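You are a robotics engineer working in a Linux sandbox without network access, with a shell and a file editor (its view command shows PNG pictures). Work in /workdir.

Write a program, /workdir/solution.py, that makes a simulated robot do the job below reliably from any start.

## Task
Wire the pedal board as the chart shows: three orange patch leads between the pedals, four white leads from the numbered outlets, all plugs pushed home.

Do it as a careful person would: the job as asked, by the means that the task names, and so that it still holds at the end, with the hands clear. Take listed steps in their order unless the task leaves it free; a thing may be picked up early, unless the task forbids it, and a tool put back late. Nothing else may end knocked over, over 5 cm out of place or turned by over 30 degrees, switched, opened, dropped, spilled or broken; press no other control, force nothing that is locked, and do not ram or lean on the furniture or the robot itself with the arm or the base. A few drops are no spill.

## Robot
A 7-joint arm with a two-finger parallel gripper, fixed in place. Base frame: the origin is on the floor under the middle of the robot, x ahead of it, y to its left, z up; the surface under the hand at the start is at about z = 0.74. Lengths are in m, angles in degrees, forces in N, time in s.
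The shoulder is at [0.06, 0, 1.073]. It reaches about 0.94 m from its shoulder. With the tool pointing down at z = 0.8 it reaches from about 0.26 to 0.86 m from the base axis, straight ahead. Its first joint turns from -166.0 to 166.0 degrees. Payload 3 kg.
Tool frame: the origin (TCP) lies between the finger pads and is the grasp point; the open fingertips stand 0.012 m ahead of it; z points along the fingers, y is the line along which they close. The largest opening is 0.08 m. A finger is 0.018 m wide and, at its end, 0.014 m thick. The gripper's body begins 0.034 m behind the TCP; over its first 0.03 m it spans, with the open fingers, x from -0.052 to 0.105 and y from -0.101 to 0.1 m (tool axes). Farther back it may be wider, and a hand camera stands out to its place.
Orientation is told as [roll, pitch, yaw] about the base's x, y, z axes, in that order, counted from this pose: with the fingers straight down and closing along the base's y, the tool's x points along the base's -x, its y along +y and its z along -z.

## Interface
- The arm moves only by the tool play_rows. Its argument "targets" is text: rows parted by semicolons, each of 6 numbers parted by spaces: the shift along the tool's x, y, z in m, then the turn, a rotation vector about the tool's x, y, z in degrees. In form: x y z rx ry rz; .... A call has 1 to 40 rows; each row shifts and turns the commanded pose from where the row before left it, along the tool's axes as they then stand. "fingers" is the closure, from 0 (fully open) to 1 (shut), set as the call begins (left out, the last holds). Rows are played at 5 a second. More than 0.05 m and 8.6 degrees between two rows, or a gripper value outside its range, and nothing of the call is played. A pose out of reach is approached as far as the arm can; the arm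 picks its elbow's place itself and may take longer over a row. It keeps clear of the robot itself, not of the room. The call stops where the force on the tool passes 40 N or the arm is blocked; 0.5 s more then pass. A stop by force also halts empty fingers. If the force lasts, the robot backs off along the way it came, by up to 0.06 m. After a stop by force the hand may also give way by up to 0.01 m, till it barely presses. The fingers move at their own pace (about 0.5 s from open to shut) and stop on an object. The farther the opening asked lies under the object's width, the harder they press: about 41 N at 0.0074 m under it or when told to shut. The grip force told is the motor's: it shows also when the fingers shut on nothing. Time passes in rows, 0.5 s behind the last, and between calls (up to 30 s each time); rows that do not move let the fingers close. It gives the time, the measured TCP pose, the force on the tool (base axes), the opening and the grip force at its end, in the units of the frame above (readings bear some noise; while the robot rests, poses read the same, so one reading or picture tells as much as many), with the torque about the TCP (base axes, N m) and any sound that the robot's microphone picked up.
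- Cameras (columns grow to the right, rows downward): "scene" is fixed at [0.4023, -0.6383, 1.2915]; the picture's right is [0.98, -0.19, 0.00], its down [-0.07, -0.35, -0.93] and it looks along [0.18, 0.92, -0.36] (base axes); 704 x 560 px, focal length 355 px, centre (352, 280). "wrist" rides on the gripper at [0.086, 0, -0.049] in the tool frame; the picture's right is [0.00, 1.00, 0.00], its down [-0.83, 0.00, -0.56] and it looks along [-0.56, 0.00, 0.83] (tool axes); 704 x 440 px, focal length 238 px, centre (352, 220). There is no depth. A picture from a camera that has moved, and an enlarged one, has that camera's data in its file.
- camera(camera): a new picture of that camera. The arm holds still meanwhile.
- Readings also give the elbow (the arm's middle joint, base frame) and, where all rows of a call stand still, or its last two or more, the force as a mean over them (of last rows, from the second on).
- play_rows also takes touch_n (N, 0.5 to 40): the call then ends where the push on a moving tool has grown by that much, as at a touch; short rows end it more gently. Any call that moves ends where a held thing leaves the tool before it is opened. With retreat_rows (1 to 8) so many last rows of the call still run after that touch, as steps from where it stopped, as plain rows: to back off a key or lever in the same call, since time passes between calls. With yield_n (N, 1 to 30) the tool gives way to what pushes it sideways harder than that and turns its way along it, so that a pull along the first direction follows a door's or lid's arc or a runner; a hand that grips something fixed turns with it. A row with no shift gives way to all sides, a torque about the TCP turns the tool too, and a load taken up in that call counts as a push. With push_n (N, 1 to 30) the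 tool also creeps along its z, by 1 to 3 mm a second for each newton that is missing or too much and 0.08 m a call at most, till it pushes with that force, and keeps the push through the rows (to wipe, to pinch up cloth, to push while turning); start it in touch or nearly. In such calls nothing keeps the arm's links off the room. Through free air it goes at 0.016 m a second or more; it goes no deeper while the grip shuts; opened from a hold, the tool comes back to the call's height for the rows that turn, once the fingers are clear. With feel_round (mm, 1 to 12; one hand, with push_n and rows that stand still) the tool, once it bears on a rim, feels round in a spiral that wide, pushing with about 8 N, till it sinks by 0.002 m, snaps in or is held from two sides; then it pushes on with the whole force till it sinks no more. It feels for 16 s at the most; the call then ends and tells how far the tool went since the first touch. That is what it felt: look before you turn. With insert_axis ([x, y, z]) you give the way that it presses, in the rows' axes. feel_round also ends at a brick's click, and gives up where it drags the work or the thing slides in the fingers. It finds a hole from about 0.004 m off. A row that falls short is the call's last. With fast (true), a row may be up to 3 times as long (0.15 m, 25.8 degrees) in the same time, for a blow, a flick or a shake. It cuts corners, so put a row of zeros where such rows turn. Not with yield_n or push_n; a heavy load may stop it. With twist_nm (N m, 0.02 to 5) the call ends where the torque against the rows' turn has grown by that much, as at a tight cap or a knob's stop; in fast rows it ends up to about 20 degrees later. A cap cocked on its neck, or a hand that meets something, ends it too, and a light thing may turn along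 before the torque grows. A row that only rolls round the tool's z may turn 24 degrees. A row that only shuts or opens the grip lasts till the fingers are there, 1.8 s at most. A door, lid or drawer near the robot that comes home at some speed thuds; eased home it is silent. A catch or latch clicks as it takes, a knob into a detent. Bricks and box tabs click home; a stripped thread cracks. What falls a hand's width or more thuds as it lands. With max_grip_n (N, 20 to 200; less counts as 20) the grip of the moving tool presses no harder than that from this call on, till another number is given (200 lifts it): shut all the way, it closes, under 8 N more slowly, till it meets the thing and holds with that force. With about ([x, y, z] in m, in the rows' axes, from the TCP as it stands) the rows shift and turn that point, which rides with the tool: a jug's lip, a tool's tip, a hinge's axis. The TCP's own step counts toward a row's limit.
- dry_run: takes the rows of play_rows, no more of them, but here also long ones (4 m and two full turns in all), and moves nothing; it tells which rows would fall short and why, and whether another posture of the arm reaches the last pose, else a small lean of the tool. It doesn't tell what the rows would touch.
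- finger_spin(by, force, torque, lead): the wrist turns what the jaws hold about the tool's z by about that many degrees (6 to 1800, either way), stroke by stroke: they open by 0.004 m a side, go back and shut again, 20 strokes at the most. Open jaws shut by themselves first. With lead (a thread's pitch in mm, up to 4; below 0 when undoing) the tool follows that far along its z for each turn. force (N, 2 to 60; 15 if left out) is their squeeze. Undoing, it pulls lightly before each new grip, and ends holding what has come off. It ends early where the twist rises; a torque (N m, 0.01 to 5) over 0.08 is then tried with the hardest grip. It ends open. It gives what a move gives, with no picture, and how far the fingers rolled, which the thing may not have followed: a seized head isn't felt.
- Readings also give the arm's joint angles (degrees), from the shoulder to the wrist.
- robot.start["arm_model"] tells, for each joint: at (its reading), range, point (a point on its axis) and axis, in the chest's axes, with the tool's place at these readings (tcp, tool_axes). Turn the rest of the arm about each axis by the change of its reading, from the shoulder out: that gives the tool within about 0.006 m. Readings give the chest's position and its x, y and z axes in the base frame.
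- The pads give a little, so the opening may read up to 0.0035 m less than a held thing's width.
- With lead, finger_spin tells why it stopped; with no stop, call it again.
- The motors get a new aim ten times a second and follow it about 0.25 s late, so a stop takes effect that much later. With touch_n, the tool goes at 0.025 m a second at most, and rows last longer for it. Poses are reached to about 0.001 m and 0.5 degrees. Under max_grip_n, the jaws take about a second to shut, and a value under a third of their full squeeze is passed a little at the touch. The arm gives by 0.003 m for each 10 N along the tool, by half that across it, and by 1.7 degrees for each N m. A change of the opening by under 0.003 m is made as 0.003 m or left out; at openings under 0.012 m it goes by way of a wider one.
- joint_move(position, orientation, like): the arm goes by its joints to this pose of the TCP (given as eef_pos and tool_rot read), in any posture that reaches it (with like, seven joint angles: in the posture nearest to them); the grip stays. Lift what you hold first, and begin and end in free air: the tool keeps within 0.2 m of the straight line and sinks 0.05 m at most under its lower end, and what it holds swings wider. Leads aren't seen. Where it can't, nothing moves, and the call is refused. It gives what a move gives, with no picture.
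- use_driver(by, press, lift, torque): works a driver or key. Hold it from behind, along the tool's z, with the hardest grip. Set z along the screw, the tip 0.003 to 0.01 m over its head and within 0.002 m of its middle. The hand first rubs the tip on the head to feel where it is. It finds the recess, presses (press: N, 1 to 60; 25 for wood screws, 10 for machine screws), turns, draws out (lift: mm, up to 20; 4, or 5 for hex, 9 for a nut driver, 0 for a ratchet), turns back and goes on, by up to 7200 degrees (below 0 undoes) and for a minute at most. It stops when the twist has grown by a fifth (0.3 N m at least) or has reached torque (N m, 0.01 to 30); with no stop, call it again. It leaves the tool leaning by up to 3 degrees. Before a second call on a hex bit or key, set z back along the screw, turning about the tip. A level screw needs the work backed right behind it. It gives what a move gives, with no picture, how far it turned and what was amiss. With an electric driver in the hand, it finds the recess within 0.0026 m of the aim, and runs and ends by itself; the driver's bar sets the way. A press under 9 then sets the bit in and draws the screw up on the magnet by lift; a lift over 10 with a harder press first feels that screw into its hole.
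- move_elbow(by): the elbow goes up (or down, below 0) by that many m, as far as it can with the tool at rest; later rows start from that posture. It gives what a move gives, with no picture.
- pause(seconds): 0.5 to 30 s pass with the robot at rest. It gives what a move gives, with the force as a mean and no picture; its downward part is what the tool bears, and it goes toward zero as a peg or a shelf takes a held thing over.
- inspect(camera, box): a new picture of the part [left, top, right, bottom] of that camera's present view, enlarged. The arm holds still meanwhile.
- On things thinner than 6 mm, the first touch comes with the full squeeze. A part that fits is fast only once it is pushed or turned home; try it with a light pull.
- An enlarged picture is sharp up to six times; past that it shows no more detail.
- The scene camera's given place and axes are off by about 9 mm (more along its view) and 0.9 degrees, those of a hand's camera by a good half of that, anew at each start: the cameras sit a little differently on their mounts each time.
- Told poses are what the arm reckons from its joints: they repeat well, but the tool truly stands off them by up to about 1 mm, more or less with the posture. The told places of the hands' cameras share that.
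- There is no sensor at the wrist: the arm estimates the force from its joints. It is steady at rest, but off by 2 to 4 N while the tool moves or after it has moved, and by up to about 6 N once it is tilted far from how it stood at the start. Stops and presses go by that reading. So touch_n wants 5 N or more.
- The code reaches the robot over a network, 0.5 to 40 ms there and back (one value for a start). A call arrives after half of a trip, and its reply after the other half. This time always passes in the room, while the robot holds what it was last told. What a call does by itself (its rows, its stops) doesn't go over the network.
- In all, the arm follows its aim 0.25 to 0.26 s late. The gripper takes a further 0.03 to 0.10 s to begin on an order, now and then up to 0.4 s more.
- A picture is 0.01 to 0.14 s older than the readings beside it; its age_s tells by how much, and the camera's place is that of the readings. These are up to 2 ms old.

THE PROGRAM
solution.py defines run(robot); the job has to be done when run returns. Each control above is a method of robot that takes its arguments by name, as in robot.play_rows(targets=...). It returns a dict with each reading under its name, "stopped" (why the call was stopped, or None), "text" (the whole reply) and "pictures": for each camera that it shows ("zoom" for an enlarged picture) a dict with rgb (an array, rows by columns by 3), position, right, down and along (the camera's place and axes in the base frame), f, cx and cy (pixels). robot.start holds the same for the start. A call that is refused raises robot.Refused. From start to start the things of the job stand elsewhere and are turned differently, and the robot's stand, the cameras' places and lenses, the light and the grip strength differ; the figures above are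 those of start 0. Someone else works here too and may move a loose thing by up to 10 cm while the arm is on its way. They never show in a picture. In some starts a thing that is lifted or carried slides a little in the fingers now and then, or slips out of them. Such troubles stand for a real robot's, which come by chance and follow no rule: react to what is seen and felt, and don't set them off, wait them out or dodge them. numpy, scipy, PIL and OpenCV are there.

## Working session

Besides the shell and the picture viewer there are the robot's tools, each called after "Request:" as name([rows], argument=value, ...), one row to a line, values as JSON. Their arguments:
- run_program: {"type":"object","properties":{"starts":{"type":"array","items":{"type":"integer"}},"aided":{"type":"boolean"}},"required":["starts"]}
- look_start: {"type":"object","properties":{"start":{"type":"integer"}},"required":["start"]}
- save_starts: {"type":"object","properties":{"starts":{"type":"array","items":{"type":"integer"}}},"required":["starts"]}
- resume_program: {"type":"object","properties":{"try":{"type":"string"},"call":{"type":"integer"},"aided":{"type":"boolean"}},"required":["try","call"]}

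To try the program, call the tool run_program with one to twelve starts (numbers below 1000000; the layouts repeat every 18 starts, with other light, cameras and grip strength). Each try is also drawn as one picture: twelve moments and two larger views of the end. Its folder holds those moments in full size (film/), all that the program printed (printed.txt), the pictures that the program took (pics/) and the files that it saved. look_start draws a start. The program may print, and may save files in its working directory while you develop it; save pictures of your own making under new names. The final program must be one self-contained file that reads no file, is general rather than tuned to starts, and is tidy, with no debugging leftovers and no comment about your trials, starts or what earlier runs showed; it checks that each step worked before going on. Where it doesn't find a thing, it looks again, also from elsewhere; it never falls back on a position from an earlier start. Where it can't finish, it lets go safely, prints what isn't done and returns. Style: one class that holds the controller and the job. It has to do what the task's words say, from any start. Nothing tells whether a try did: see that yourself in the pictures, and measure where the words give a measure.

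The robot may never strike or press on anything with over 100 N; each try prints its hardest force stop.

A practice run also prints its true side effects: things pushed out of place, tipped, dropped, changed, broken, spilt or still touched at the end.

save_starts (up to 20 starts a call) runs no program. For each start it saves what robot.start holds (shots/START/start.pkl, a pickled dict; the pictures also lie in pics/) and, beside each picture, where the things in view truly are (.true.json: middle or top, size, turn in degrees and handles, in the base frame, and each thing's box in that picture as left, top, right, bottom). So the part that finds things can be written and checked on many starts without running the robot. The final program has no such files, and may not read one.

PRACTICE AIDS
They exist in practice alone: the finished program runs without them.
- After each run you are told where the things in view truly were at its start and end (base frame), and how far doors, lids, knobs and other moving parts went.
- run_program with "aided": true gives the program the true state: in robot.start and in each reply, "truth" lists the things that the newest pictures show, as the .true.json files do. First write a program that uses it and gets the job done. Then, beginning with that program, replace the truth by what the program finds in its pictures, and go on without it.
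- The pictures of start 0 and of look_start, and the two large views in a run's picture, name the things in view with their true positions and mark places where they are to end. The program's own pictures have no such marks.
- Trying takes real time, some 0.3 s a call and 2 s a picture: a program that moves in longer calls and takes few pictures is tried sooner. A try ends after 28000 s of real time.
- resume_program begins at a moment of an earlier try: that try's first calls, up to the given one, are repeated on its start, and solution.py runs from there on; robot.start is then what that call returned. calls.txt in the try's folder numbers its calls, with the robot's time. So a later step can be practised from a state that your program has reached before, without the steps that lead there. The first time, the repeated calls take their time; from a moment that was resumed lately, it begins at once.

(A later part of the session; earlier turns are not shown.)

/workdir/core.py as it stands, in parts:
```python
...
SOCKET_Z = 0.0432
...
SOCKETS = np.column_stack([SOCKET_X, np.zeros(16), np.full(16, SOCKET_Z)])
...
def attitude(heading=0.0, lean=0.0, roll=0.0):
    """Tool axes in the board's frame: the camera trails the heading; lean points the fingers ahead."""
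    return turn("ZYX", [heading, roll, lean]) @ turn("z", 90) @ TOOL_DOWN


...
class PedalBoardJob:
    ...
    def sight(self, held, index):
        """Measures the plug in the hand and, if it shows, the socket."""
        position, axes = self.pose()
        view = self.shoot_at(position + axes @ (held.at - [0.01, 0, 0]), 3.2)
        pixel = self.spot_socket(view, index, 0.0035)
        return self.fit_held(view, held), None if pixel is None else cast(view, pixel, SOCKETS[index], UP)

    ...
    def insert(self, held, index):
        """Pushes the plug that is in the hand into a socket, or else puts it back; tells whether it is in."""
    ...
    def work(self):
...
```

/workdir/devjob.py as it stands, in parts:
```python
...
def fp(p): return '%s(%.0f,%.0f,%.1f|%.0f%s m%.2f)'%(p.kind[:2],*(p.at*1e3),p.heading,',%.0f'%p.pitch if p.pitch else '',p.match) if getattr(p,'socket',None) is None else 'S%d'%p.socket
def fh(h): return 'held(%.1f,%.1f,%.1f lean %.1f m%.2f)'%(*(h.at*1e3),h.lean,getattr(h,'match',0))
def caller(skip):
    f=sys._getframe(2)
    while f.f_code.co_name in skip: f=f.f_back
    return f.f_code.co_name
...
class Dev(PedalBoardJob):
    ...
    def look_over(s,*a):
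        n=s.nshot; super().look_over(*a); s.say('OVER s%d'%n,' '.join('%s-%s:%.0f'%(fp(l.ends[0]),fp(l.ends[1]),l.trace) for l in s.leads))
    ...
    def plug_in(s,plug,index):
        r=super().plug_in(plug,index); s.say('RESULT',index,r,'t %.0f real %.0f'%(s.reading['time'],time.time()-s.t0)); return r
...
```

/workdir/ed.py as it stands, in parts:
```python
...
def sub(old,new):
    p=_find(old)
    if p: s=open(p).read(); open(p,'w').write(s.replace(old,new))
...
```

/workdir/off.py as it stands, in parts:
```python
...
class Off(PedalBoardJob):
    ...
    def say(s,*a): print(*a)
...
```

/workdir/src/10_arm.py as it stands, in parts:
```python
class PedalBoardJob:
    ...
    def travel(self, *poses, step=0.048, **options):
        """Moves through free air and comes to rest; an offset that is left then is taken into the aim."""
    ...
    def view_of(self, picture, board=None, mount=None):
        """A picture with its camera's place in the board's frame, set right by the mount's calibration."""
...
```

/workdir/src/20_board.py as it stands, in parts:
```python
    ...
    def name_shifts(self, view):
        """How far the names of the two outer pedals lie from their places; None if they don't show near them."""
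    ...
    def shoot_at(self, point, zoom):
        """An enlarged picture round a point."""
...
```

```bash
cd /workdir && cat src/70_job.py devjob.py solution.py build.sh ed.py
```

```text
    # ------------------------------------------------------------------ choosing the order

    @staticmethod
    def lie(ends, cord=None):
        """Points along a lead with these plugs, as (x, y, how much they hinder a grasp, extra room that they need).
        Unless its cord is given, that is taken to be the hairpin into which it springs."""
        shape = PLUGS[ends[0].kind]
        ways = np.array([direction(end.heading)[:2] for end in ends])
        boots = np.array([end.at[:2] for end in ends]) - shape.boot * ways
        if cord is None:
            chord = boots[1] - boots[0]
            back = unit(chord[::-1] * [1, -1])
            bend = boots.mean(0) - back * np.sign(back @ ways.sum(0)) * np.sqrt(max(0.16 ** 2 - chord @ chord / 4, 0))
            share = np.linspace(0, 1, 18)[:, None]
            cord = np.vstack([boot + (share * share - share) * 0.12 * way + share * share * (bend - boot)
                              for boot, way in zip(boots, ways)])
        fixed = any(end.socket is not None for end in ends)
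        parts = [(cord[:, :2], 6 if fixed else 2.5, 0)]
        for end, way in zip(ends, ways):
            body = end.at[:2] + np.linspace(-shape.boot, shape.tip, 7)[:, None] * way
            parts.append((body, 4, 0.004) if end.socket is None else (body, 14, 0.02))
        return np.vstack([np.column_stack([points, np.tile(rest, (len(points), 1))]) for points, *rest in parts])

    @staticmethod
    def hindrance(plug, line, blur):
        """What it costs to grasp a plug next to a lead."""
        x, y = direction(plug.heading)[:2]
        along, sideways = np.abs(np.array([[x, y], [y, -x]]) @ (line[:, :2] - plug.at[:2]).T)
        gaps = np.hypot(np.maximum(along - 0.01, 0), np.maximum(sideways - 0.012 - line[:, 3], 0))
        return float((line[:, 2] * np.exp(-(gaps / blur) ** 2)).max())

    def landing(self, plug, other, index):
        """Where a lead's other plug comes to lie when its first goes into a socket: the springy cord pushes it
        aside and ahead, and turns it away from that socket."""
        side, back = np.sign(other.at[0] - plug.at[0]), -plug.at[1] - 0.075
        spread = 0.075 + 0.35 * back if plug.kind == "patch" else np.clip(0.05 + 0.55 * back, 0.04, 0.1)
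        apart = side * (other.at[0] - SOCKET_X[index])
        push = 0.012 * np.logaddexp(0, (spread - apart) / 0.012) - max(apart - 0.28, 0)
        at = other.at + [side * push, min(max(push, 0), -0.045 - other.at[1]), 0]
        veer = min(250 * (apart + push) - 350 * at[1] - 19, 85)
        return Record(kind=plug.kind, at=at, heading=-side * veer, socket=None)

    def outermost(self, x):
        """Whether a plug that lies there is out of the way of all wires."""
        used = SOCKET_X[np.ravel(self.wires)]
        return not used.min() - 0.025 < x < used.max() + 0.025

    def scripts(self, lead, wire):
        """The ways to make a wire of a lead, each a list of steps."""
        made = self.lie([self.seated(index) for index in wire])

        def last_step(plug, other, index, blur):
            return Record(plug=plug, other=other, index=index, fee=0, after=made, blur=blur,
                          wait=0.05 if self.outermost(plug.at[0]) else 1.2)

        scripts = []
        for (plug, other), (first, second) in itertools.product((lead.ends, lead.ends[::-1]), (wire, wire[::-1])):
            if plug.socket == first:
                scripts.append([last_step(other, plug, second, 0.01)])
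            elif plug.socket is None and other.socket is None:
                side, lands = np.sign(other.at[0] - plug.at[0]), self.landing(plug, other, first)
                closing = side * (SOCKET_X[first] - plug.at[0])
                ahead = lands.at + np.outer([-0.02, 0, 0.02], direction(lands.heading))
                fee = 60 * max(closing - 0.01, 0) + 12 * abs(closing) + 2 * ((first == wire[0]) != (side > 0))
                fee += 8 * (1 - self.on_map(self.bench, self.bench.top.astype(np.float32), ahead).mean())
                fee += max(HEADINGS[0] + 10 - lands.heading, 0) / 5 + 6 * self.attempts["lay back", second]
                scripts.append([Record(plug=plug, other=other, index=first, fee=fee, blur=0.01, wait=0,
                                       after=self.lie([self.seated(first), lands])), last_step(lands, None, second, 0.018)])
        return scripts

    def remedy(self, step):
        """The cheapest way to go about a step right now, and its cost."""
        plug, begun = step.plug, step.other.socket is not None
        costs = {"take": 10, "tug": 13 if begun else 17, "lay back": 19 if begun else np.inf}
        if plug.match > 0:
            costs["take"] = self.plan_grasp(plug, self.clutter(self.bench, plug), step.index).cost + 20 * max(0.65 - plug.match, 0)
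        return min((cost + 5 * self.attempts[what, step.index], what) for what, cost in costs.items())

    def next_step(self):
        """Anneals an order of all that is left in which few plugs get buried; returns its first step, or None."""
        made = [self.lie([self.seated(index) for index in wire]) for wire in self.wires if self.filled.issuperset(wire)]
        lines = [self.lie(lead.ends, lead.ends[0].cord if lead.trace < 40 else None) for lead in self.leads]
        options = [{wire: self.scripts(lead, wire) for wire in self.wires if SOCKET_KINDS[wire[0]] == lead.kind
                    and self.filled.intersection(wire) == {end.socket for end in lead.ends} - {None}} for lead in self.leads]
        known = {}

        def once(function, *things):
            key = (function, *map(id, things))
            if key not in known:
                known[key] = function(*things)
            return known[key]

        def beside(step, line):
            return self.hindrance(step.plug, line, step.blur)

        def beside_made(step):
            return sum(beside(step, line) for line in made)

        def total(order, picks):
            left, lying, cost = [list(options[number][wire][way]) for number, (wire, way) in enumerate(picks)], list(lines), 0
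            for place, number in enumerate(order):
                step, lying[number] = left[number].pop(0), None
                cost += step.fee + sum(steps[0].wait for other, steps in enumerate(left) if steps and other != number)
                if place == 0:
                    cost += once(self.remedy, step)[0]
                else:
                    cost += 1 + once(beside_made, step) + sum(once(beside, step, line) for line in lying if line is not None)
                lying[number] = step.after
            return cost

        def vary(order, picks):
            order, picks, number = list(order), list(picks), random.integers(len(picks))
            chance = random.random()
            if chance < 0.5:
                wire = list(options[number])[random.integers(len(options[number]))]
                picks = [(picks[number][0], random.integers(4)) if old == wire else (old, way) for old, way in picks]
                picks[number] = wire, random.integers(len(options[number][wire]))
            if chance > 0.7:
                order.insert(random.integers(len(order)), order.pop(random.integers(len(order))))
            elif chance > 0.35:
                rest = [other for other in order if other != number]
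                place = random.integers(len(rest) + 1)
                order = rest[:place] + [number] * order.count(number) + rest[place:]
            return order, picks

        if not self.leads:
            return None
        random, picks = np.random.default_rng(0), []
        for wires in options:
            picks.append((next(wire for wire in wires if wire not in dict(picks)), 0))
        plan = [number for number, (wire, _) in enumerate(picks) for _ in options[number][wire][0]], picks
        cost = total(*plan)
        best = cost, plan
        for heat in np.tile(np.geomspace(4, 0.1, 250 * len(plan[0])), 4):
            trial = vary(*plan)
            trial_cost = total(*trial)
            if trial_cost < cost + heat * random.exponential():
                cost, plan = trial_cost, trial
                best = min(best, (cost, plan))
        order, picks = best[1]
        self.dbg = best[0], order, [options[n][w][k] for n, (w, k) in enumerate(picks)]
        step = options[order[0]][picks[order[0]][0]][picks[order[0]][1]][0]
        step.cost, step.what = once(self.remedy, step)
        return step

    # ------------------------------------------------------------------ the job

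    def work(self):
        if not any(self.survey_board() for _ in range(3)):
            return
        self.wires = [(1, 7), (2, 3), (4, 6), (5, 10), (9, 11), (12, 13), (8, 14)]
        while len(self.filled) < 14 and self.attempts.total() < self.patience:
            if not self.look_over((0, 0.12, -0.12)[self.attempts.total() % 3]):
                return
            step = self.next_step()
            if step is None:
                self.attempts["look", None] += 1
                continue
            if step.what == "take" and self.plug_in(step.plug, step.index):
                continue
            if step.what == "tug":
                self.tug(step.plug, step.other, step.index)
            elif step.what == "lay back":
                self.lay_back(step.other.socket)
            self.attempts[step.what, step.index] += 1
        self.look_over()
import sys,time,pickle,json,os,inspect; sys.path.insert(0,'/workdir')
from core import *
import core
np.set_printoptions(precision=2,suppress=True,linewidth=200)
SKIP=('time','eef_pos','tool_rot','contact_force','moment','finger_gap','grip_force','joint angles','elbow','chest position','chest axes','mean force',"joints allow a turn about the tool's z of",'stops so far')
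def fp(p): return '%s(%.0f,%.0f,%.1f|%.0f%s m%.2f)'%(p.kind[:2],*(p.at*1e3),p.heading,',%.0f'%p.pitch if p.pitch else '',p.match) if getattr(p,'socket',None) is None else 'S%d'%p.socket
def fh(h): return 'held(%.1f,%.1f,%.1f lean %.1f m%.2f)'%(*(h.at*1e3),h.lean,getattr(h,'match',0))
def caller(skip):
    f=sys._getframe(2)
    while f.f_code.co_name in skip: f=f.f_back
    return f.f_code.co_name
class Spy:
    def __init__(s,robot): s.r=robot; s.start=robot.start; s.truth=None; s.Refused=robot.Refused
    def __getattr__(s,n):
        def call(**k):
            r=getattr(s.r,n)(**k)
            if n in('camera','inspect'): s.truth=r.get('truth')
            return r
        return call
class Dev(PedalBoardJob):
    KEEP=('home','leads','wires','dheld','dplug','dindex','attempts')
    def __init__(s,robot):
        super().__init__(Spy(robot)); s.t0=time.time(); s.f=open('log.txt','w'); s.nshot=0
    def say(s,*a):
        print(*a,file=s.f,flush=True)
    def play(s,rows,goal,opening=None,**o):
        t=time.time(); ok=super().play(rows,goal,opening=opening,**o); r=s.reading
        p,R=s.pose()
        extra=[l[:60] for l in r['text'].split('\n') if l.split(':')[0] not in SKIP]
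        s.say('    [%s] t%.0f n%d'%(caller(('move','travel','set_opening','play','carry','look_down')),r['time'],len(rows)),'at',(p*1e3).round(1),'err',((p-goal[0])*1e3).round(1),'%.1f'%np.degrees(Rotation.from_matrix(R@goal[1].T).magnitude()),'F',s.force().round(0),'gap %.1f'%(r['finger_gap']*1e3),'q4 %.0f'%r['joint angles'][3],*([o] if o else []),*extra,'r%.0f'%(time.time()-t))
        return ok
    def shoot(s,box=None):
        v=super().shoot(box); who=caller(('shoot_at','shoot_held','<listcomp>'))
        rec=dict(picture=v.picture,who=who,board=s.board.copy(),mount=s.mount.copy(),truth=s.robot.truth or [],reading={k:x for k,x in s.reading.items() if k not in('pictures','truth')},
                 state=pickle.dumps({k:x for k,x in s.__dict__.items() if k in s.KEEP}))
        pickle.dump(rec,open('s%03d.pkl'%s.nshot,'wb')); s.say('    shot',s.nshot,who); s.nshot+=1
        return v
    def survey_board(s):
        r=super().survey_board(); s.say('SURVEY',r,s.board*[1e3,1e3,1e3,1],s.mount[:3]*1e3,np.degrees(s.mount[3:])); return r
    def look_over(s,*a):
        n=s.nshot; super().look_over(*a); s.say('OVER s%d'%n,' '.join('%s-%s:%.0f'%(fp(l.ends[0]),fp(l.ends[1]),l.trace) for l in s.leads))
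    def next_step(s):
        t=time.time(); r=super().next_step(); s.dindex=r[2]
        s.say('STEP',r[1],r[3] and fp(r[3]),'->',r[2],'cost %.1f'%r[0],'s%d'%s.nshot,'cpu %.1f'%(time.time()-t)); return r
    def plug_in(s,plug,index):
        r=super().plug_in(plug,index); s.say('RESULT',index,r,'t %.0f real %.0f'%(s.reading['time'],time.time()-s.t0)); return r
    def look_close(s,plug,*a):
        r=super().look_close(plug,*a); s.say('  close',r and fp(r[0])); return r
    def fit_lying(s,*a,**k):
        r=super().fit_lying(*a,**k); s.say('  lying',fp(r)); return r
    def plan_grasp(s,p,*a):
        r=super().plan_grasp(p,*a)
        if caller(())=='take': s.say('  plan',r.grasp and 'cost %.1f lean %d skew %.0f slide %.0f open %.0f back %.0f'%(r.cost,r.lean,wrap(heading_of(-r.grasp[1][:,0])-p.heading),(r.grasp[0]-r.landing[0])@direction(p.heading)*1e3,r.opening*1e3,r.back*1e3))
        return r
    def plan_tug(s,*a):
        r=super().plan_tug(*a); s.say('  tug',r and 'cost %.1f from %s %.0f to %s %.0f'%(r.cost,(r.pinch[0]*1e3).round(),heading_of(-r.pinch[1][:,0]),(r.release[0]*1e3).round(),heading_of(-r.release[1][:,0]))); return r
    def take(s,*a):
        r=super().take(*a); s.dheld=r; s.say('  take',r and fh(r),'gap %.1f'%(s.reading['finger_gap']*1e3)); return r
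    def line_up(s,held,index):
        r=super().line_up(held,index)
        s.say('  lined',r and (fh(r[0]),((r[1]-SOCKETS[index])*1e3).round(1).tolist()))
        if r: s.dheld=r[0]
        return r
    def push_in(s,held,index,socket):
        r=super().push_in(held,index,socket); p,R=s.pose(); s.say('  push',r,'tip',((p+R@held.at+PLUGS[held.kind].tip*INTO-socket)*1e3).round(1)); return r
    def before_shove(s,index):
        s.say('  shove s%d'%s.nshot); s.shoot_at(SOCKETS[index]-0.015*INTO,3.2)
    def pull_out(s,index):
        r=super().pull_out(index); s.say('  pull',index,r is not None); return r
    def let_go(s,*a):
        super().let_go(*a)
        if caller(())=='insert': s.shoot_at(SOCKETS[s.dindex]-0.015*INTO,3.2)
import sys; sys.path.insert(0,'/workdir')
from devjob import *
START=int(os.getcwd().split('start')[-1])
class D(Dev):
    harm=(12,4)[START%2]
    def survey_board(s):
        r=super().survey_board()
        s.travel((np.array([0,-0.10,0.17]),attitude(0,20))); s.say('CHART s%d'%s.nshot); s.shoot_at(np.array([0,0.16,0.16]),1.7)
        return r
    def seats(s):
        s.say('SEATS s%d'%s.nshot,sorted(s.home))
        for x in (-0.19,-0.07,0.07,0.19):
            s.travel((np.array([x,-0.04,0.13]),attitude(0,0))); s.shoot_at(np.array([x,-0.02,SOCKET_Z]),2.2)
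def run(robot):
    j=D(robot); j.work(); j.say('DONE',len(j.home),dict(j.attempts)); j.seats()
    for i in ((2,6),(10,11),(12,9))[START%3]:
        if i in j.home:
            h=j.pull_out(i); j.dindex=i
            if h is not None: j.shoot_held(h); j.say('  again',j.insert(h,i))
    print('done',len(j.home))
#!/bin/bash
cd /workdir; cat src/[0-9]*.py > core.py; python3 -c "import core"
import glob
def _find(text):
    hits=[p for p in sorted(glob.glob('/workdir/src/[0-9]*.py')) if text in open(p).read()]
    if len(hits)!=1: print('!! MISMATCH',len(hits),repr(text[:70])); return None
    return hits[0]
def sub(old,new):
    p=_find(old)
    if p: s=open(p).read(); open(p,'w').write(s.replace(old,new))
def between(a,b,new):
    p=_find(a)
    if not p: return
    s=open(p).read(); i=s.index(a); j=s.find(b,i+1) if b else len(s)
    if j<0: print('!! NO END',repr(b)); return
    open(p,'w').write(s[:i]+new+s[j:])
```

```bash
cd /workdir && python3 - <<'E'
import re
s=open('devjob.py').read()
s=s.replace("KEEP=('home','leads','wires','dheld','dplug','dindex','attempts')","KEEP=('home','filled','names','leads','wires','dheld','dplug','dindex','attempts')\n    patience=12")
i=s.index("    def look_over(s"); j=s.index("    def plug_in(s")
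s=s[:i]+'''    def look_over(s,*a):
        r=super().look_over(*a); s.say('OVER s%d'%(s.nshot-3),' '.join('%s-%s:%.0f'%(fp(l.ends[0]),fp(l.ends[1]),l.trace) for l in s.leads),'' if r else 'FAILED'); return r
    def follow_board(s,picture):
        sh=s.name_shifts(s.view_of(picture)); b=s.board.copy(); r=super().follow_board(picture)
        if not r: s.say('BOARD moved',None if sh is None else (sh*1e3).round(1).tolist(),(s.board-b)*[1e3,1e3,1e3,1])
        return r
    def next_step(s):
        t=time.time(); r=super().next_step()
        if r is None: s.say('STEP none'); return r
        s.dindex=r.index
        s.say('STEP',r.what,fp(r.plug),'->',r.index,'cost %.1f'%r.cost,'s%d'%s.nshot,'cpu %.1f'%(time.time()-t)); return r
'''+s[j:]
i=s.index("    def push_in(s")
s=s[:i]+'''    def sight(s,held,index):
        r=super().sight(held,index); s.say('  sight',fh(r[0]),None if r[1] is None else ((r[1]-SOCKETS[index])*1e3).round(1).tolist()); return r
    def push_in(s,held,index,socket):
        r=super().push_in(held,index,socket); s.say('  push',r,'home' if index in s.home else 'NOT HOME','filled' if index in s.filled else 'EMPTY'); return r
    def fit_seated(s,view,index):
        r=super().fit_seated(view,index); s.say('  seated',index,r if r is None else '%.1f'%(r*1e3)); return r
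    def pull_out(s,index):
        r=super().pull_out(index); s.say('  pull',index,r is not None); return r
'''
s=s.replace("caller(('shoot_at','shoot_held','<listcomp>'))","caller(('shoot_at','<listcomp>'))")
open('devjob.py','w').write(s)
E
cat > solution.py <<'E'
import sys; sys.path.insert(0,'/workdir')
from devjob import *
START=int(os.getcwd().split('start')[-1])
class D(Dev):
    def survey_board(s):
        r=super().survey_board()
        s.travel((np.array([0,-0.08,0.2]),attitude(0,20)),opening=0.08); s.say('CHART s%d'%s.nshot); s.shoot_at(np.array([0,0.16,0.16]),1.5)
        return r
    def seats(s):
        s.say('SEATS s%d'%s.nshot,sorted(s.filled),'nothome',sorted(s.filled-s.home))
        for x,idx in ((-0.19,(1,2,3,4)),(-0.05,(5,6,7)),(0.05,(8,9,10)),(0.19,(11,12,13,14))):
            s.travel((np.array([x,-0.04,0.13]),attitude(0,0)),opening=0.08); v=s.shoot_at(np.array([x,-0.02,SOCKET_Z]),2.2)
            for i in idx: s.fit_seated(v,i)
def run(robot):
    j=D(robot); j.work(); j.say('DONE',len(j.home),dict(j.attempts)); j.seats()
    print('done',len(j.filled),len(j.home),dict(j.attempts))
E
./build.sh; cat tmp/brief.py; cat overs.py; cat off.py; cat tmp/v.py; cat tmp/plan2.py
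```

```text
import re,sys,glob
for r in sys.argv[1:]:
  for d in sorted(glob.glob('runs/'+r)):
    out=[];k=-1
    for l in open(d+'/log.txt'):
        if l.startswith('OVER'): k+=1
        if l.startswith('STEP'): m=re.match(r'STEP (\w+) (\S+).* -> (\w+)',l); out.append('#%d%s%s'%(k,m.group(1)[:2].replace('ta',':'),m.group(3)))
        if l.startswith('RESULT'): out[-1]+='' if 'True' in l else 'X'
        if l.startswith('  close None'): out[-1]+='c'
        if l.startswith('  plan None'): out[-1]+='p'
        if l.startswith('  lined None'): out[-1]+='d'
        if l.startswith('  shove'): out[-1]+='h'
        if l.startswith('  push m'): out[-1]+='m'
        if l.startswith('  push s'): out[-1]+='s'
        if 'stopped' in l and 'touch_n' not in l and out: out[-1]+='!'
        if 'thud' in l and out: out[-1]+='T'
        if l.startswith('DONE'): break
    print(d[14:],' '.join(out))
import sys,re; sys.path.insert(0,'/workdir')
from off import *
def overs(run):
    d=sorted(glob.glob(f'/workdir/runs/*{run}'))[-1]; L=open(d+'/log.txt').read()
    return [int(x) for x in re.findall(r'OVER s(\d+)',L)]
def bench_of(run,n):
    V=[load(run,i)[1] for i in (n,n+1,n+2)]; j=load(run,n)[0]
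    return j,j.map_bench(V,(0,-0.2),(0.84,0.44),0.001)
if __name__=='__main__':
    ims=[]; sc=float(sys.argv[1]); cols=int(sys.argv[2])
    for a in sys.argv[3:]:
        run,ks=a.split(':'); O=overs(run)
        for k in (range(len(O)) if ks=='all' else eval('['+ks+']')):
            j,v=load(run,O[k]); im=ortho(v,z=0.005,box=(-.38,.38,-.35,0.04))
            im=np.clip(im*(125/np.median(im[60:300,100:660])),0,255).astype(np.uint8)
            im=cv2.resize(im,None,fx=sc,fy=sc,interpolation=cv2.INTER_AREA); cv2.putText(im,'%s #%d s%d'%(run[9:],k,O[k]),(4,im.shape[0]-6),0,0.45,(255,255,0),1); ims.append(im)
    mont(ims,'/workdir/tmp/a.png',cols)
import sys; sys.path.insert(0,'/workdir')
from devjob import *
from mont import mont
from PIL import Image
import glob,os
_start=pickle.load(open('/workdir/shots/0/start.pkl','rb'))
class Off(PedalBoardJob):
    harm=8
    def say(s,*a): print(*a)
def load(run,i,cls=Off):
    f=glob.glob(f'/workdir/runs/*{run}/s{i:03d}.pkl'); f.sort()
    rec=pickle.load(open(f[-1],'rb'))
    j=cls(Record(start=_start)); j.board=rec['board']; j.mount=rec['mount']; j.reading=rec['reading']; j.aim=j.measured_in_base()
    j.__dict__.update(pickle.loads(rec['state']))
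    j.who=rec['who']
    return j,j.view_of(rec['picture'])
def ortho(v,z=0.004,cell=0.001,box=(-.38,.38,-.38,0.0),im=None):
    return rectify(v,v.rgb if im is None else im,np.array([box[0],box[3],z]),cell*ALONG,-cell*INTO,(int((box[1]-box[0])/cell),int((box[3]-box[2])/cell)))
def draw_plug(j,v,im,kind,at,axis,held=False,col=(0,255,0),scale=1):
    pts,_,_=j.outline(kind,held); s=unit(np.cross(axis,v.at-at)); F=np.stack([axis,np.cross(s,axis),s])
    for p in project(v,at+pts@F): cv2.circle(im,(int(round(((p[0]+.5)*scale-.5)*16)),int(round(((p[1]+.5)*scale-.5)*16))),20,col,-1,cv2.LINE_AA,4)
def held_pose(j,h):
    p,R=j.pose(); a=np.radians(h.lean); return p+R@h.at,R@np.array([-np.cos(a),np.radians(getattr(h,'skew',0)),np.sin(a)])
def axis_of(pl):
    a=np.radians(pl.pitch); return direction(np.float64(pl.heading))*np.cos(a)+UP*np.sin(a)
def crop(im,c,w,h):
    return cv2.getRectSubPix(im,(w,h),(float(c[0]),float(c[1])))
def show(b,plugs=(),scale=1,txt=True):
    im=np.clip((b.image-8)*120/np.median(b.image[...,2]),0,255).astype(np.uint8)
    if scale!=1: im=cv2.resize(im,None,fx=scale,fy=scale)
    px=lambda p: tuple(int(round(t)) for t in (p[:2]-b.corner[:2])*[1,-1]/b.cell*scale)
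    for k,p in enumerate(plugs):
        g=PLUGS[p.kind]; d=direction(np.float64(p.heading)); c=(255,0,255) if p.kind=='patch' else (0,200,0)
        cv2.line(im,px(p.at),px(p.at+g.tip*d),c,1); cv2.circle(im,px(p.at),2,c,-1)
        if txt: cv2.putText(im,'%s'%(getattr(p,'label',None) or '%.2f'%p.match),px(p.at+[0.006,0,0]),0,0.4,(255,255,0),1)
    return im
def truth_plugs(j,run,i):
    f=sorted(glob.glob(f'/workdir/runs/*{run}/s{i:03d}.pkl'))[-1]; rec=pickle.load(open(f,'rb'))
    return [(t['name'].split()[0],j.to_board(np.array(t['centre']),np.eye(3))[0],wrap(t['yaw']-180-j.board[3]),t.get('tilt')) for t in rec.get('truth',[]) if 'plug' in t['name']]
import sys; sys.path.insert(0,'/workdir')
from off import *
# usage: v.py scale cols run:i,j ...
sc=float(sys.argv[1]); cols=int(sys.argv[2]); ims=[]
for a in sys.argv[3:]:
    run,ks=a.split(':')
    for k in eval('['+ks+']'):
        j,v=load(run,k); im=cv2.resize(v.rgb,None,fx=sc*704/v.rgb.shape[1],fy=sc*704/v.rgb.shape[1],interpolation=cv2.INTER_AREA)
        cv2.putText(im,'%s s%d %s'%(run[9:],k,j.who),(4,im.shape[0]-6),0,0.45,(255,255,0),1); ims.append(im)
mont(ims,'/workdir/tmp/a.png',cols)
import sys,re,time; sys.path.insert(0,'/workdir')
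from off import *
from overs import overs
def prep(run,n):
    V=[load(run,i)[1] for i in (n,n+1,n+2)]; j=load(run,n)[0]
    if not j.filled: j.filled=set(j.home)
    j.bench=j.map_bench(V,(0,-0.21),(0.92,0.46),0.001); P=j.find_plugs(j.bench); j.plugs=P
    j.leads=[l for k in PLUGS for l in j.pair_plugs(j.bench,k,P)]
    return j
if __name__=='__main__':
  ims=[]
  for a in sys.argv[3:]:
    run,ks=a.split(':'); O=overs(run)
    for k in eval('['+ks+']'):
        j=prep(run,O[k]); t=time.time(); st=j.next_step(); c,order,scr=j.dbg; left=[list(s) for s in scr]; txt=[]
        im=show(j.bench,[e for l in j.leads for e in l.ends if e.socket is None],txt=False)
        px=lambda p: tuple(int(round(t)) for t in (p[:2]-j.bench.corner[:2])*[1,-1]/j.bench.cell)
        for q,n in enumerate(order):
            s=left[n].pop(0); txt.append('%s%d'%('' if s.other is not None else '/',s.index))
            if s.other is None: cv2.arrowedLine(im,px(s.plug.at-0.02*direction(s.plug.heading)),px(s.plug.at+0.02*direction(s.plug.heading)),(255,255,0),1)
            cv2.putText(im,str(s.index),px(s.plug.at+[0.004,0,0]),0,0.5,(0,0,0) if s.other is not None else (255,255,0),2)
        print(run[9:],k,'cost %.1f'%c,' '.join(txt),st.what,'%.1f'%st.cost,'cpu %.1f'%(time.time()-t))
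        im=im[:370,50:870]; cv2.putText(im,'%s #%d  '%(run[9:],k)+' '.join(txt),(4,360),0,0.7,(255,255,0),2)
        ims.append(cv2.resize(im,None,fx=float(sys.argv[1]),fy=float(sys.argv[1]),interpolation=cv2.INTER_AREA))
  mont(ims,'/workdir/tmp/a.png',int(sys.argv[2]))
```

```bash
cd /workdir && python3 - <<'E'
from ed import *
sub("fee = 60 * max(closing - 0.01, 0) + 12 * abs(closing)","fee = 60 * max(closing - 0.01, 0) + 20 * abs(closing)")
E
./build.sh; cat > tmp/brief.py <<'E'
import re,sys,glob
for r in sys.argv[1:]:
  for d in sorted(glob.glob('runs/'+r)):
    out=[];k=-1
    for l in open(d+'/log.txt'):
        if l.startswith('OVER'): k+=1
        if l.startswith('BOARD'): out.append('BOARD')
        if l.startswith('STEP n'): out.append('none')
        elif l.startswith('STEP'): m=re.match(r'STEP (\w+) .* -> (\w+) cost (\d+)',l); out.append('#%d%s%s%s'%(k,m.group(1)[:3].replace('tak',':'),m.group(2),'(%s)'%m.group(3) if int(m.group(3))>3 else ''))
        if not out: continue
        if l.startswith('RESULT'): out[-1]+='' if 'True' in l else 'X'
        if l.startswith('  close None'): out[-1]+='c'
        if l.startswith('  plan None'): out[-1]+='p'
        if l.startswith('  take None'): out[-1]+='t'
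        if l.startswith('  lined None'): out[-1]+='d'
        if l.startswith('  seated'): out[-1]+='h'
        if l.startswith('  push F'): out[-1]+='m'
        if l.startswith('  push T') and 'NOT' in l: out[-1]+='S'
        if 'stopped' in l and 'touch_n' not in l and out: out[-1]+='!'
        if 'thud' in l and out: out[-1]+='T'
        if l.startswith('DONE'): out.append(l.split()[0]+l.split()[1]); break
    print(d[14:],' '.join(out))
E
```

```text
(no output)
```

Request:
run_program(starts=[73,74,75])

```text
start 73: the program ran to its end; ended at 571 s after 460 calls; force stops 0; side effects: none; picture: runs/011_start73/film.png
truly, at the start (base frame, m): power lead middle [-0.024, 0.652, 0.742]; power plug middle [0.049, 0.74, 0.745], turned 130.0 degrees; power plug middle [0.076, 0.708, 0.745], turned 130.0 degrees; patch lead middle [0.094, 0.557, 0.743]; patch plug middle [0.152, 0.666, 0.746], turned 143.0 degrees; patch plug middle [0.185, 0.64, 0.746], turned 143.0 degrees; power lead middle [0.148, 0.524, 0.742]; power plug middle [0.212, 0.618, 0.745], turned 135.0 degrees; power plug middle [0.242, 0.588, 0.745], turned 135.0 degrees; patch lead middle [0.201, 0.46, 0.743]; patch plug middle [0.265, 0.566, 0.746], turned 139.0 degrees; patch plug middle [0.297, 0.539, 0.746], turned 139.0 degrees; power lead middle [0.255, 0.385, 0.742]; power plug middle [0.32, 0.479, 0.745], turned 134.0 degrees; power plug middle [0.35, 0.449, 0.745], turned 134.0 degrees; patch lead middle [0.321, 0.324, 0.743]
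truly, at the end (base frame, m): power lead middle [0.177, 0.644, 0.764]; power plug middle [0.176, 0.79, 0.784], turned 132.0 degrees; power plug middle [0.322, 0.623, 0.784], turned 130.0 degrees; patch lead middle [0.127, 0.684, 0.767]; patch plug middle [0.231, 0.739, 0.784], turned 131.0 degrees; patch plug middle [0.203, 0.771, 0.784], turned 131.0 degrees; power lead middle [0.184, 0.618, 0.761]; power plug middle [0.247, 0.709, 0.784], turned 131.0 degrees; power plug middle [0.3, 0.648, 0.784], turned 131.0 degrees; patch lead middle [0.258, 0.544, 0.765]; patch plug middle [0.275, 0.689, 0.784], turned 132.0 degrees; patch plug middle [0.404, 0.54, 0.784], turned 131.0 degrees; power lead middle [0.31, 0.472, 0.762]; power plug middle [0.367, 0.571, 0.784], turned 131.0 degrees; power plug middle [0.421, 0.51, 0.784], turned 131.0 degrees; patch lead middle [0.355, 0.432, 0.767]
done 14 14 {('take', 2): 2, ('tug', 2): 2, ('lay back', 2): 1}

start 74: the program ran to its end; ended at 632 s after 479 calls; force stops 0; side effects: none; picture: runs/011_start74/film.png
truly, at the start (base frame, m): power lead middle [0.061, 0.696, 0.742]; power plug middle [0.124, 0.791, 0.745], turned 136.0 degrees; power plug middle [0.154, 0.762, 0.745], turned 136.0 degrees; patch lead middle [0.12, 0.558, 0.743]; patch plug middle [0.153, 0.677, 0.746], turned 155.0 degrees; patch plug middle [0.191, 0.658, 0.746], turned 155.0 degrees; power lead middle [0.194, 0.554, 0.742]; power plug middle [0.248, 0.655, 0.745], turned 141.0 degrees; power plug middle [0.28, 0.628, 0.745], turned 141.0 degrees; patch lead middle [0.211, 0.478, 0.743]; patch plug middle [0.28, 0.58, 0.746], turned 136.0 degrees; patch plug middle [0.311, 0.551, 0.746], turned 136.0 degrees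; power lead middle [0.309, 0.432, 0.742]; power plug middle [0.381, 0.521, 0.745], turned 130.0 degrees; power plug middle [0.408, 0.489, 0.745], turned 130.0 degrees; patch lead middle [0.337, 0.36, 0.743]
truly, at the end (base frame, m): power lead middle [0.249, 0.603, 0.762]; power plug middle [0.289, 0.714, 0.784], turned 138.0 degrees; power plug middle [0.349, 0.66, 0.784], turned 138.0 degrees; patch lead middle [0.174, 0.665, 0.765]; patch plug middle [0.237, 0.769, 0.784], turned 138.0 degrees; patch plug middle [0.269, 0.741, 0.784], turned 138.0 degrees; power lead middle [0.23, 0.639, 0.762]; power plug middle [0.208, 0.786, 0.784], turned 139.0 degrees; power plug middle [0.373, 0.637, 0.784], turned 137.0 degrees; patch lead middle [0.319, 0.551, 0.767]; patch plug middle [0.318, 0.697, 0.784], turned 139.0 degrees; patch plug middle [0.465, 0.565, 0.784], turned 138.0 degrees; power lead middle [0.383, 0.484, 0.762]; power plug middle [0.425, 0.592, 0.784], turned 138.0 degrees; power plug middle [0.486, 0.539, 0.784], turned 138.0 degrees; patch lead middle [0.439, 0.434, 0.765]
done 14 14 {('take', 13): 1, ('take', 2): 2, ('take', 3): 2, ('tug', 3): 1}

start 75: the program ran to its end; ended at 556 s after 438 calls; force stops 0; side effects: none; picture: runs/011_start75/film.png
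truly, at the start (base frame, m): power lead middle [0.085, 0.568, 0.742]; patch lead middle [0.173, 0.522, 0.743]; patch plug middle [0.251, 0.618, 0.746], turned 131.0 degrees; patch plug middle [0.279, 0.586, 0.746], turned 131.0 degrees; power lead middle [0.227, 0.457, 0.742]; power plug middle [0.29, 0.553, 0.745], turned 136.0 degrees; power plug middle [0.32, 0.523, 0.745], turned 136.0 degrees; patch lead middle [0.294, 0.348, 0.745]; patch plug middle [0.324, 0.466, 0.746], turned 157.0 degrees; patch plug middle [0.357, 0.455, 0.747], turned 155.0 degrees; power lead middle [0.34, 0.355, 0.742]; power plug middle [0.424, 0.435, 0.745], turned 124.0 degrees; power plug middle [0.443, 0.398, 0.745], turned 125.0 degrees; patch lead middle [0.37, 0.223, 0.743]; patch plug middle [0.434, 0.329, 0.746], turned 139.0 degrees; patch plug middle [0.466, 0.301, 0.746], turned 139.0 degrees
truly, at the end (base frame, m): power lead middle [0.277, 0.548, 0.779]; power plug middle [0.413, 0.526, 0.784], turned 134.0 degrees; patch lead middle [0.216, 0.569, 0.764]; power lead middle [0.287, 0.5, 0.762]; power plug middle [0.389, 0.55, 0.784], turned 134.0 degrees; patch lead middle [0.353, 0.443, 0.766]; patch plug middle [0.498, 0.448, 0.784], turned 134.0 degrees; power lead middle [0.409, 0.373, 0.762]; power plug middle [0.46, 0.477, 0.784], turned 134.0 degrees; power plug middle [0.516, 0.419, 0.784], turned 134.0 degrees; patch lead middle [0.474, 0.303, 0.764]; patch plug middle [0.545, 0.401, 0.784], turned 134.0 degrees; patch plug middle [0.574, 0.37, 0.784], turned 134.0 degrees; power lead middle [0.456, 0.364, 0.778]; power plug middle [0.592, 0.342, 0.784], turned 134.0 degrees; power plug middle [0.436, 0.501, 0.784], turned 135.0 degrees
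done 14 14 {('take', 4): 1, ('take', 11): 1}
```

```bash
cd /workdir && python3 tmp/brief.py '011_*' && grep -h -A30 '^SEATS' runs/011_*/log.txt | grep seated | awk '{printf "%s:%s ",$2,$3}'; echo; grep -h SURVEY runs/011_*/log.txt; python3 overs.py 0.46 4 011_start73:all
```

```text
73 #0:3 #1:6 #2:4 #3:13 #4:12 #5:14 #6:7 #7:1 #8:5h #9:2(11)ctX #10:10 #11:9(7) #12:11 #13:8 #14tug2(13) #15:2(13)tX #16tug2(18) #17lay2(19) #18:3h #19:2(12) DONE14
74 #0:7 #1:1 #2:12h #3:13!dX #4:11 #5:9 #6:14 #7:8 #8:2(4)!dX #9:6 #10:5(4)h #11:10h #12:4 #13:3(7)ctX #14:3(11)ctX #15:13(6) #16:2(10)ctX #17tug3(17) #18:3(15) #19:2(10)h DONE14
75 #0:3 #1:2 #2:6 #3:4dX #4:12h #5:13 #6:14 #7:9 #8:11dX #9:1 #10:11(5) #11:10 #12:4(5) #13:5h #14:8 #15:7 DONE14
1:-1.3 2:-1.1 3:-1.0 4:-1.3 5:-0.9 6:-0.1 7:-0.6 8:-0.7 9:-0.2 10:-0.5 11:-0.6 12:-0.2 13:0.5 14:-0.6 1:-1.6 2:-1.3 3:-0.8 4:-1.1 5:-0.5 6:-0.7 7:0.4 8:-1.1 9:-0.4 10:-0.2 11:-0.8 12:-0.4 13:-0.5 14:-0.9 1:-1.3 2:-1.4 3:-0.6 4:-1.5 5:-0.6 6:-0.1 7:-0.5 8:0.1 9:-0.2 10:-0.2 11:0.7 12:-0.2 13:-0.1 14:-0.7 
SURVEY True [343.67 618.62 741.91 311.27] [ 5.98 -2.76 -6.06] [-0.13 -0.67  0.39]
SURVEY True [394.61 635.05 740.04 318.3 ] [ 4.07  1.86 -8.16] [0.5  0.82 0.15]
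SURVEY True [434.67 522.22 740.59 314.28] [-3.82 -6.94 -1.78] [ 0.43  0.08 -0.02]
```

View /workdir/tmp/a.png

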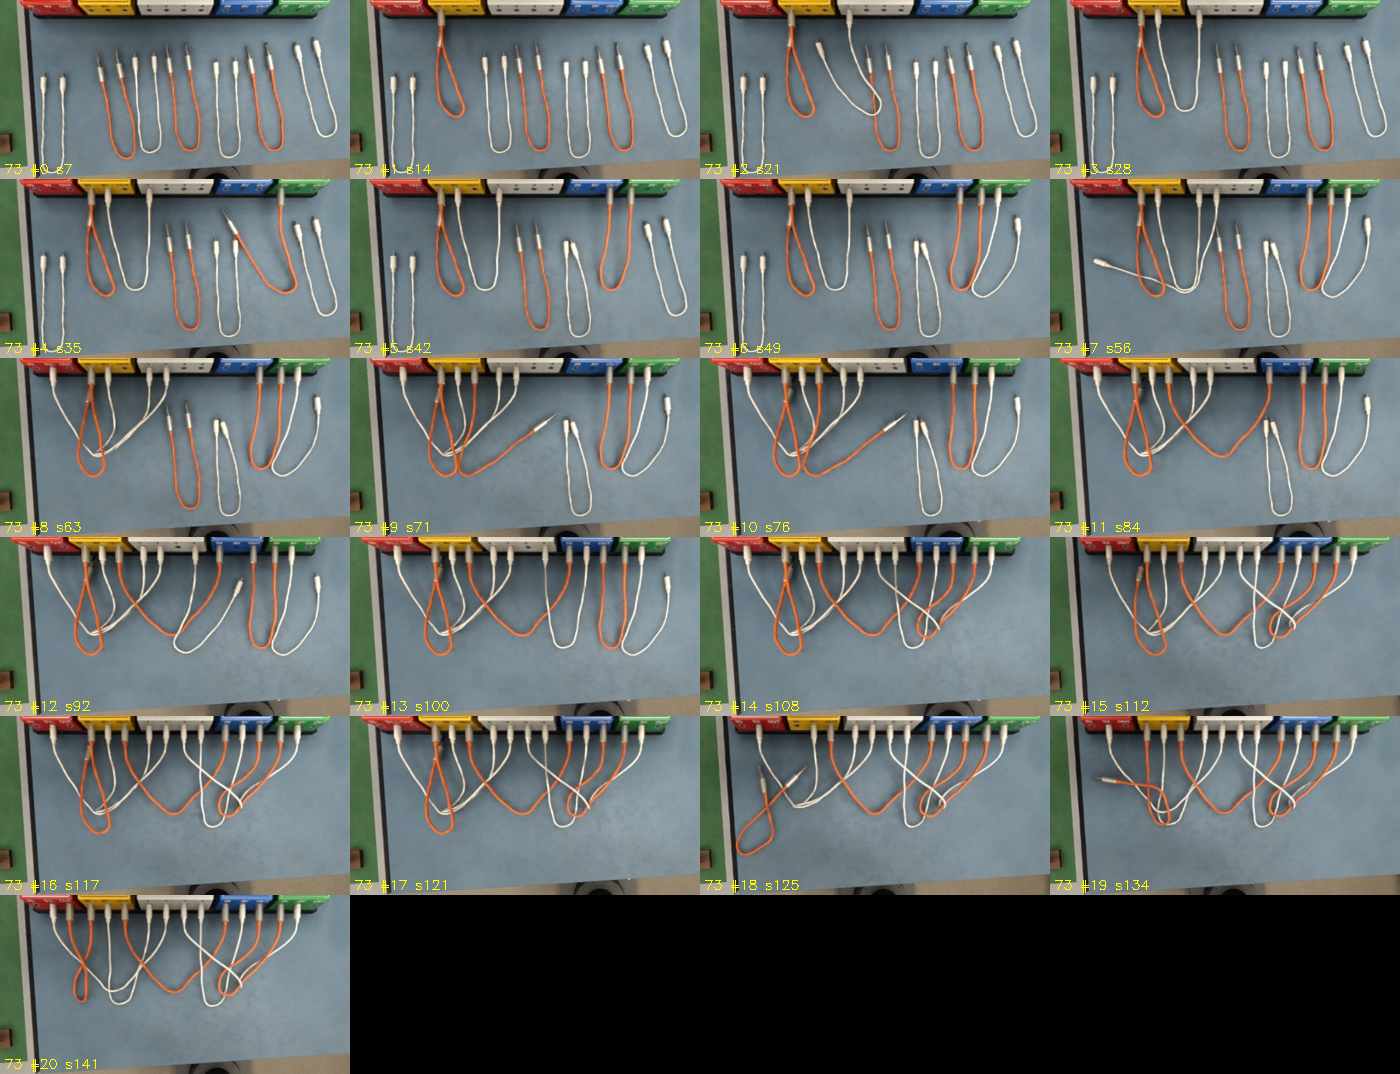

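```bash
cd /workdir && python3 overs.py 0.46 4 011_start74:all; grep -v '^    ' runs/011_start74/log.txt | grep -A9 -E 'STEP.*-> (13|2|3) ' | cut -c1-150 | grep -v OVER | head -90
```

```text
STEP take pa(241,-58,6.5|-25 m0.81) -> 13 cost 1.0 s32 cpu 4.9
  close pa(240,-60,6.5|-24 m0.85)
  plan cost 0.6 lean 12 skew 0 slide 0 open 21 back 12
  lying pa(240,-59,5.3|-24,1 m0.52)
  plan cost 0.6 lean 12 skew 0 slide 0 open 21 back 12
  take held(-1.3,-0.0,9.1 lean 11.3 m0.00) gap 5.0
  lined None
RESULT 13 False t 163 real 624
STEP take po(107,-101,5.5|-9 m0.96) -> 11 cost 0.0 s38 cpu 5.2
--
STEP take pa(-207,-139,6.5|17 m0.87) -> 2 cost 4.3 s70 cpu 2.2
  close pa(-205,-140,6.5|16 m0.86)
  plan cost 1.0 lean 0 skew -0 slide 0 open 21 back 51
  lying pa(-205,-140,6.2|16,1 m0.54)
  plan cost 1.0 lean 0 skew -0 slide 0 open 21 back 51
  take held(-2.5,-0.0,6.8 lean -1.1 m0.00) gap 5.0
  lined None
RESULT 2 False t 319 real 1232
STEP take po(-265,-66,5.5|-2 m1.00) -> 6 cost 0.6 s76 cpu 2.8
--
STEP take pa(-149,-164,6.5|25 m0.48) -> 3 cost 7.7 s110 cpu 0.3
  close None
  take None gap 15.5
RESULT 3 False t 475 real 2075
STEP take pa(-157,-149,6.5|24 m0.70) -> 3 cost 11.0 s114 cpu 0.5
  close None
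  take None gap 15.5
RESULT 3 False t 484 real 2104
STEP take pa(270,-75,6.5|-46 m0.82) -> 13 cost 6.0 s119 cpu 0.4
  close pa(269,-76,6.5|-46 m0.80)
  plan cost 1.0 lean 0 skew 12 slide 0 open 25 back 12
  lying pa(268,-76,5.8|-46,1 m0.49)
  plan cost 1.0 lean 0 skew 12 slide 0 open 25 back 12
  take held(-2.4,-0.0,6.7 lean -0.8 m0.00) gap 11.2
  sight held(-4.0,0.6,7.1 lean -0.9 m0.74) [0.3, -0.1, 0.0]
  sight held(-3.7,0.5,7.3 lean -0.8 m0.76) [0.0, -1.0, 0.0]
  lined ('held(-3.9,0.5,7.2 lean -0.8 m0.76)', [0.0, -1.0, 0.0])
  push True home filled
--
STEP take pa(-166,-129,6.5|26 m0.75) -> 2 cost 10.1 s127 cpu 0.3
  close None
  take None gap 18.2
RESULT 2 False t 527 real 2314
STEP tug pa(-148,-165,6.5|24 m0.49) -> 3 cost 17.0 s132 cpu 0.2
  tug cost 0.3 from [-134. -194.   12.] 34 to [-134. -234.   12.] 11
STEP take pa(-154,-168,6.5|16 m0.78) -> 3 cost 15.4 s135 cpu 0.2
  close pa(-154,-168,6.5|16 m0.81)
  plan cost 5.5 lean 0 skew -36 slide 0 open 39 back 51
  lying pa(-154,-167,6.0|15,1 m0.47)
  plan cost 5.6 lean 0 skew 0 slide 17 open 19 back 51
  take held(-2.0,-0.0,6.8 lean -0.6 m0.00) gap 11.5
  sight held(-1.7,0.5,6.5 lean -0.4 m0.76) [0.1, -0.4, 0.0]
  sight held(-1.4,0.8,6.6 lean -0.3 m0.77) None
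  lined ('held(-1.5,0.7,6.5 lean -0.4 m0.77)', [0.1, -0.4, 0.0])
  push True home filled
--
STEP take pa(-274,-108,6.5|52 m0.85) -> 2 cost 10.0 s142 cpu 0.1
  close pa(-272,-108,6.5|51 m0.92)
  plan cost 0.0 lean 0 skew 0 slide 0 open 21 back 12
  lying pa(-272,-110,6.1|52,1 m0.57)
  plan cost 0.0 lean 0 skew 0 slide 0 open 21 back 12
  take held(-1.5,-0.0,6.9 lean -0.9 m0.00) gap 11.2
  sight held(-1.4,0.7,7.3 lean -0.7 m0.75) [0.0, -0.1, 0.0]
  sight held(-0.9,0.4,7.4 lean -0.5 m0.78) None
  lined ('held(-1.1,0.6,7.4 lean -0.6 m0.78)', [0.0, -0.1, 0.0])
  seated 2 9.8
```

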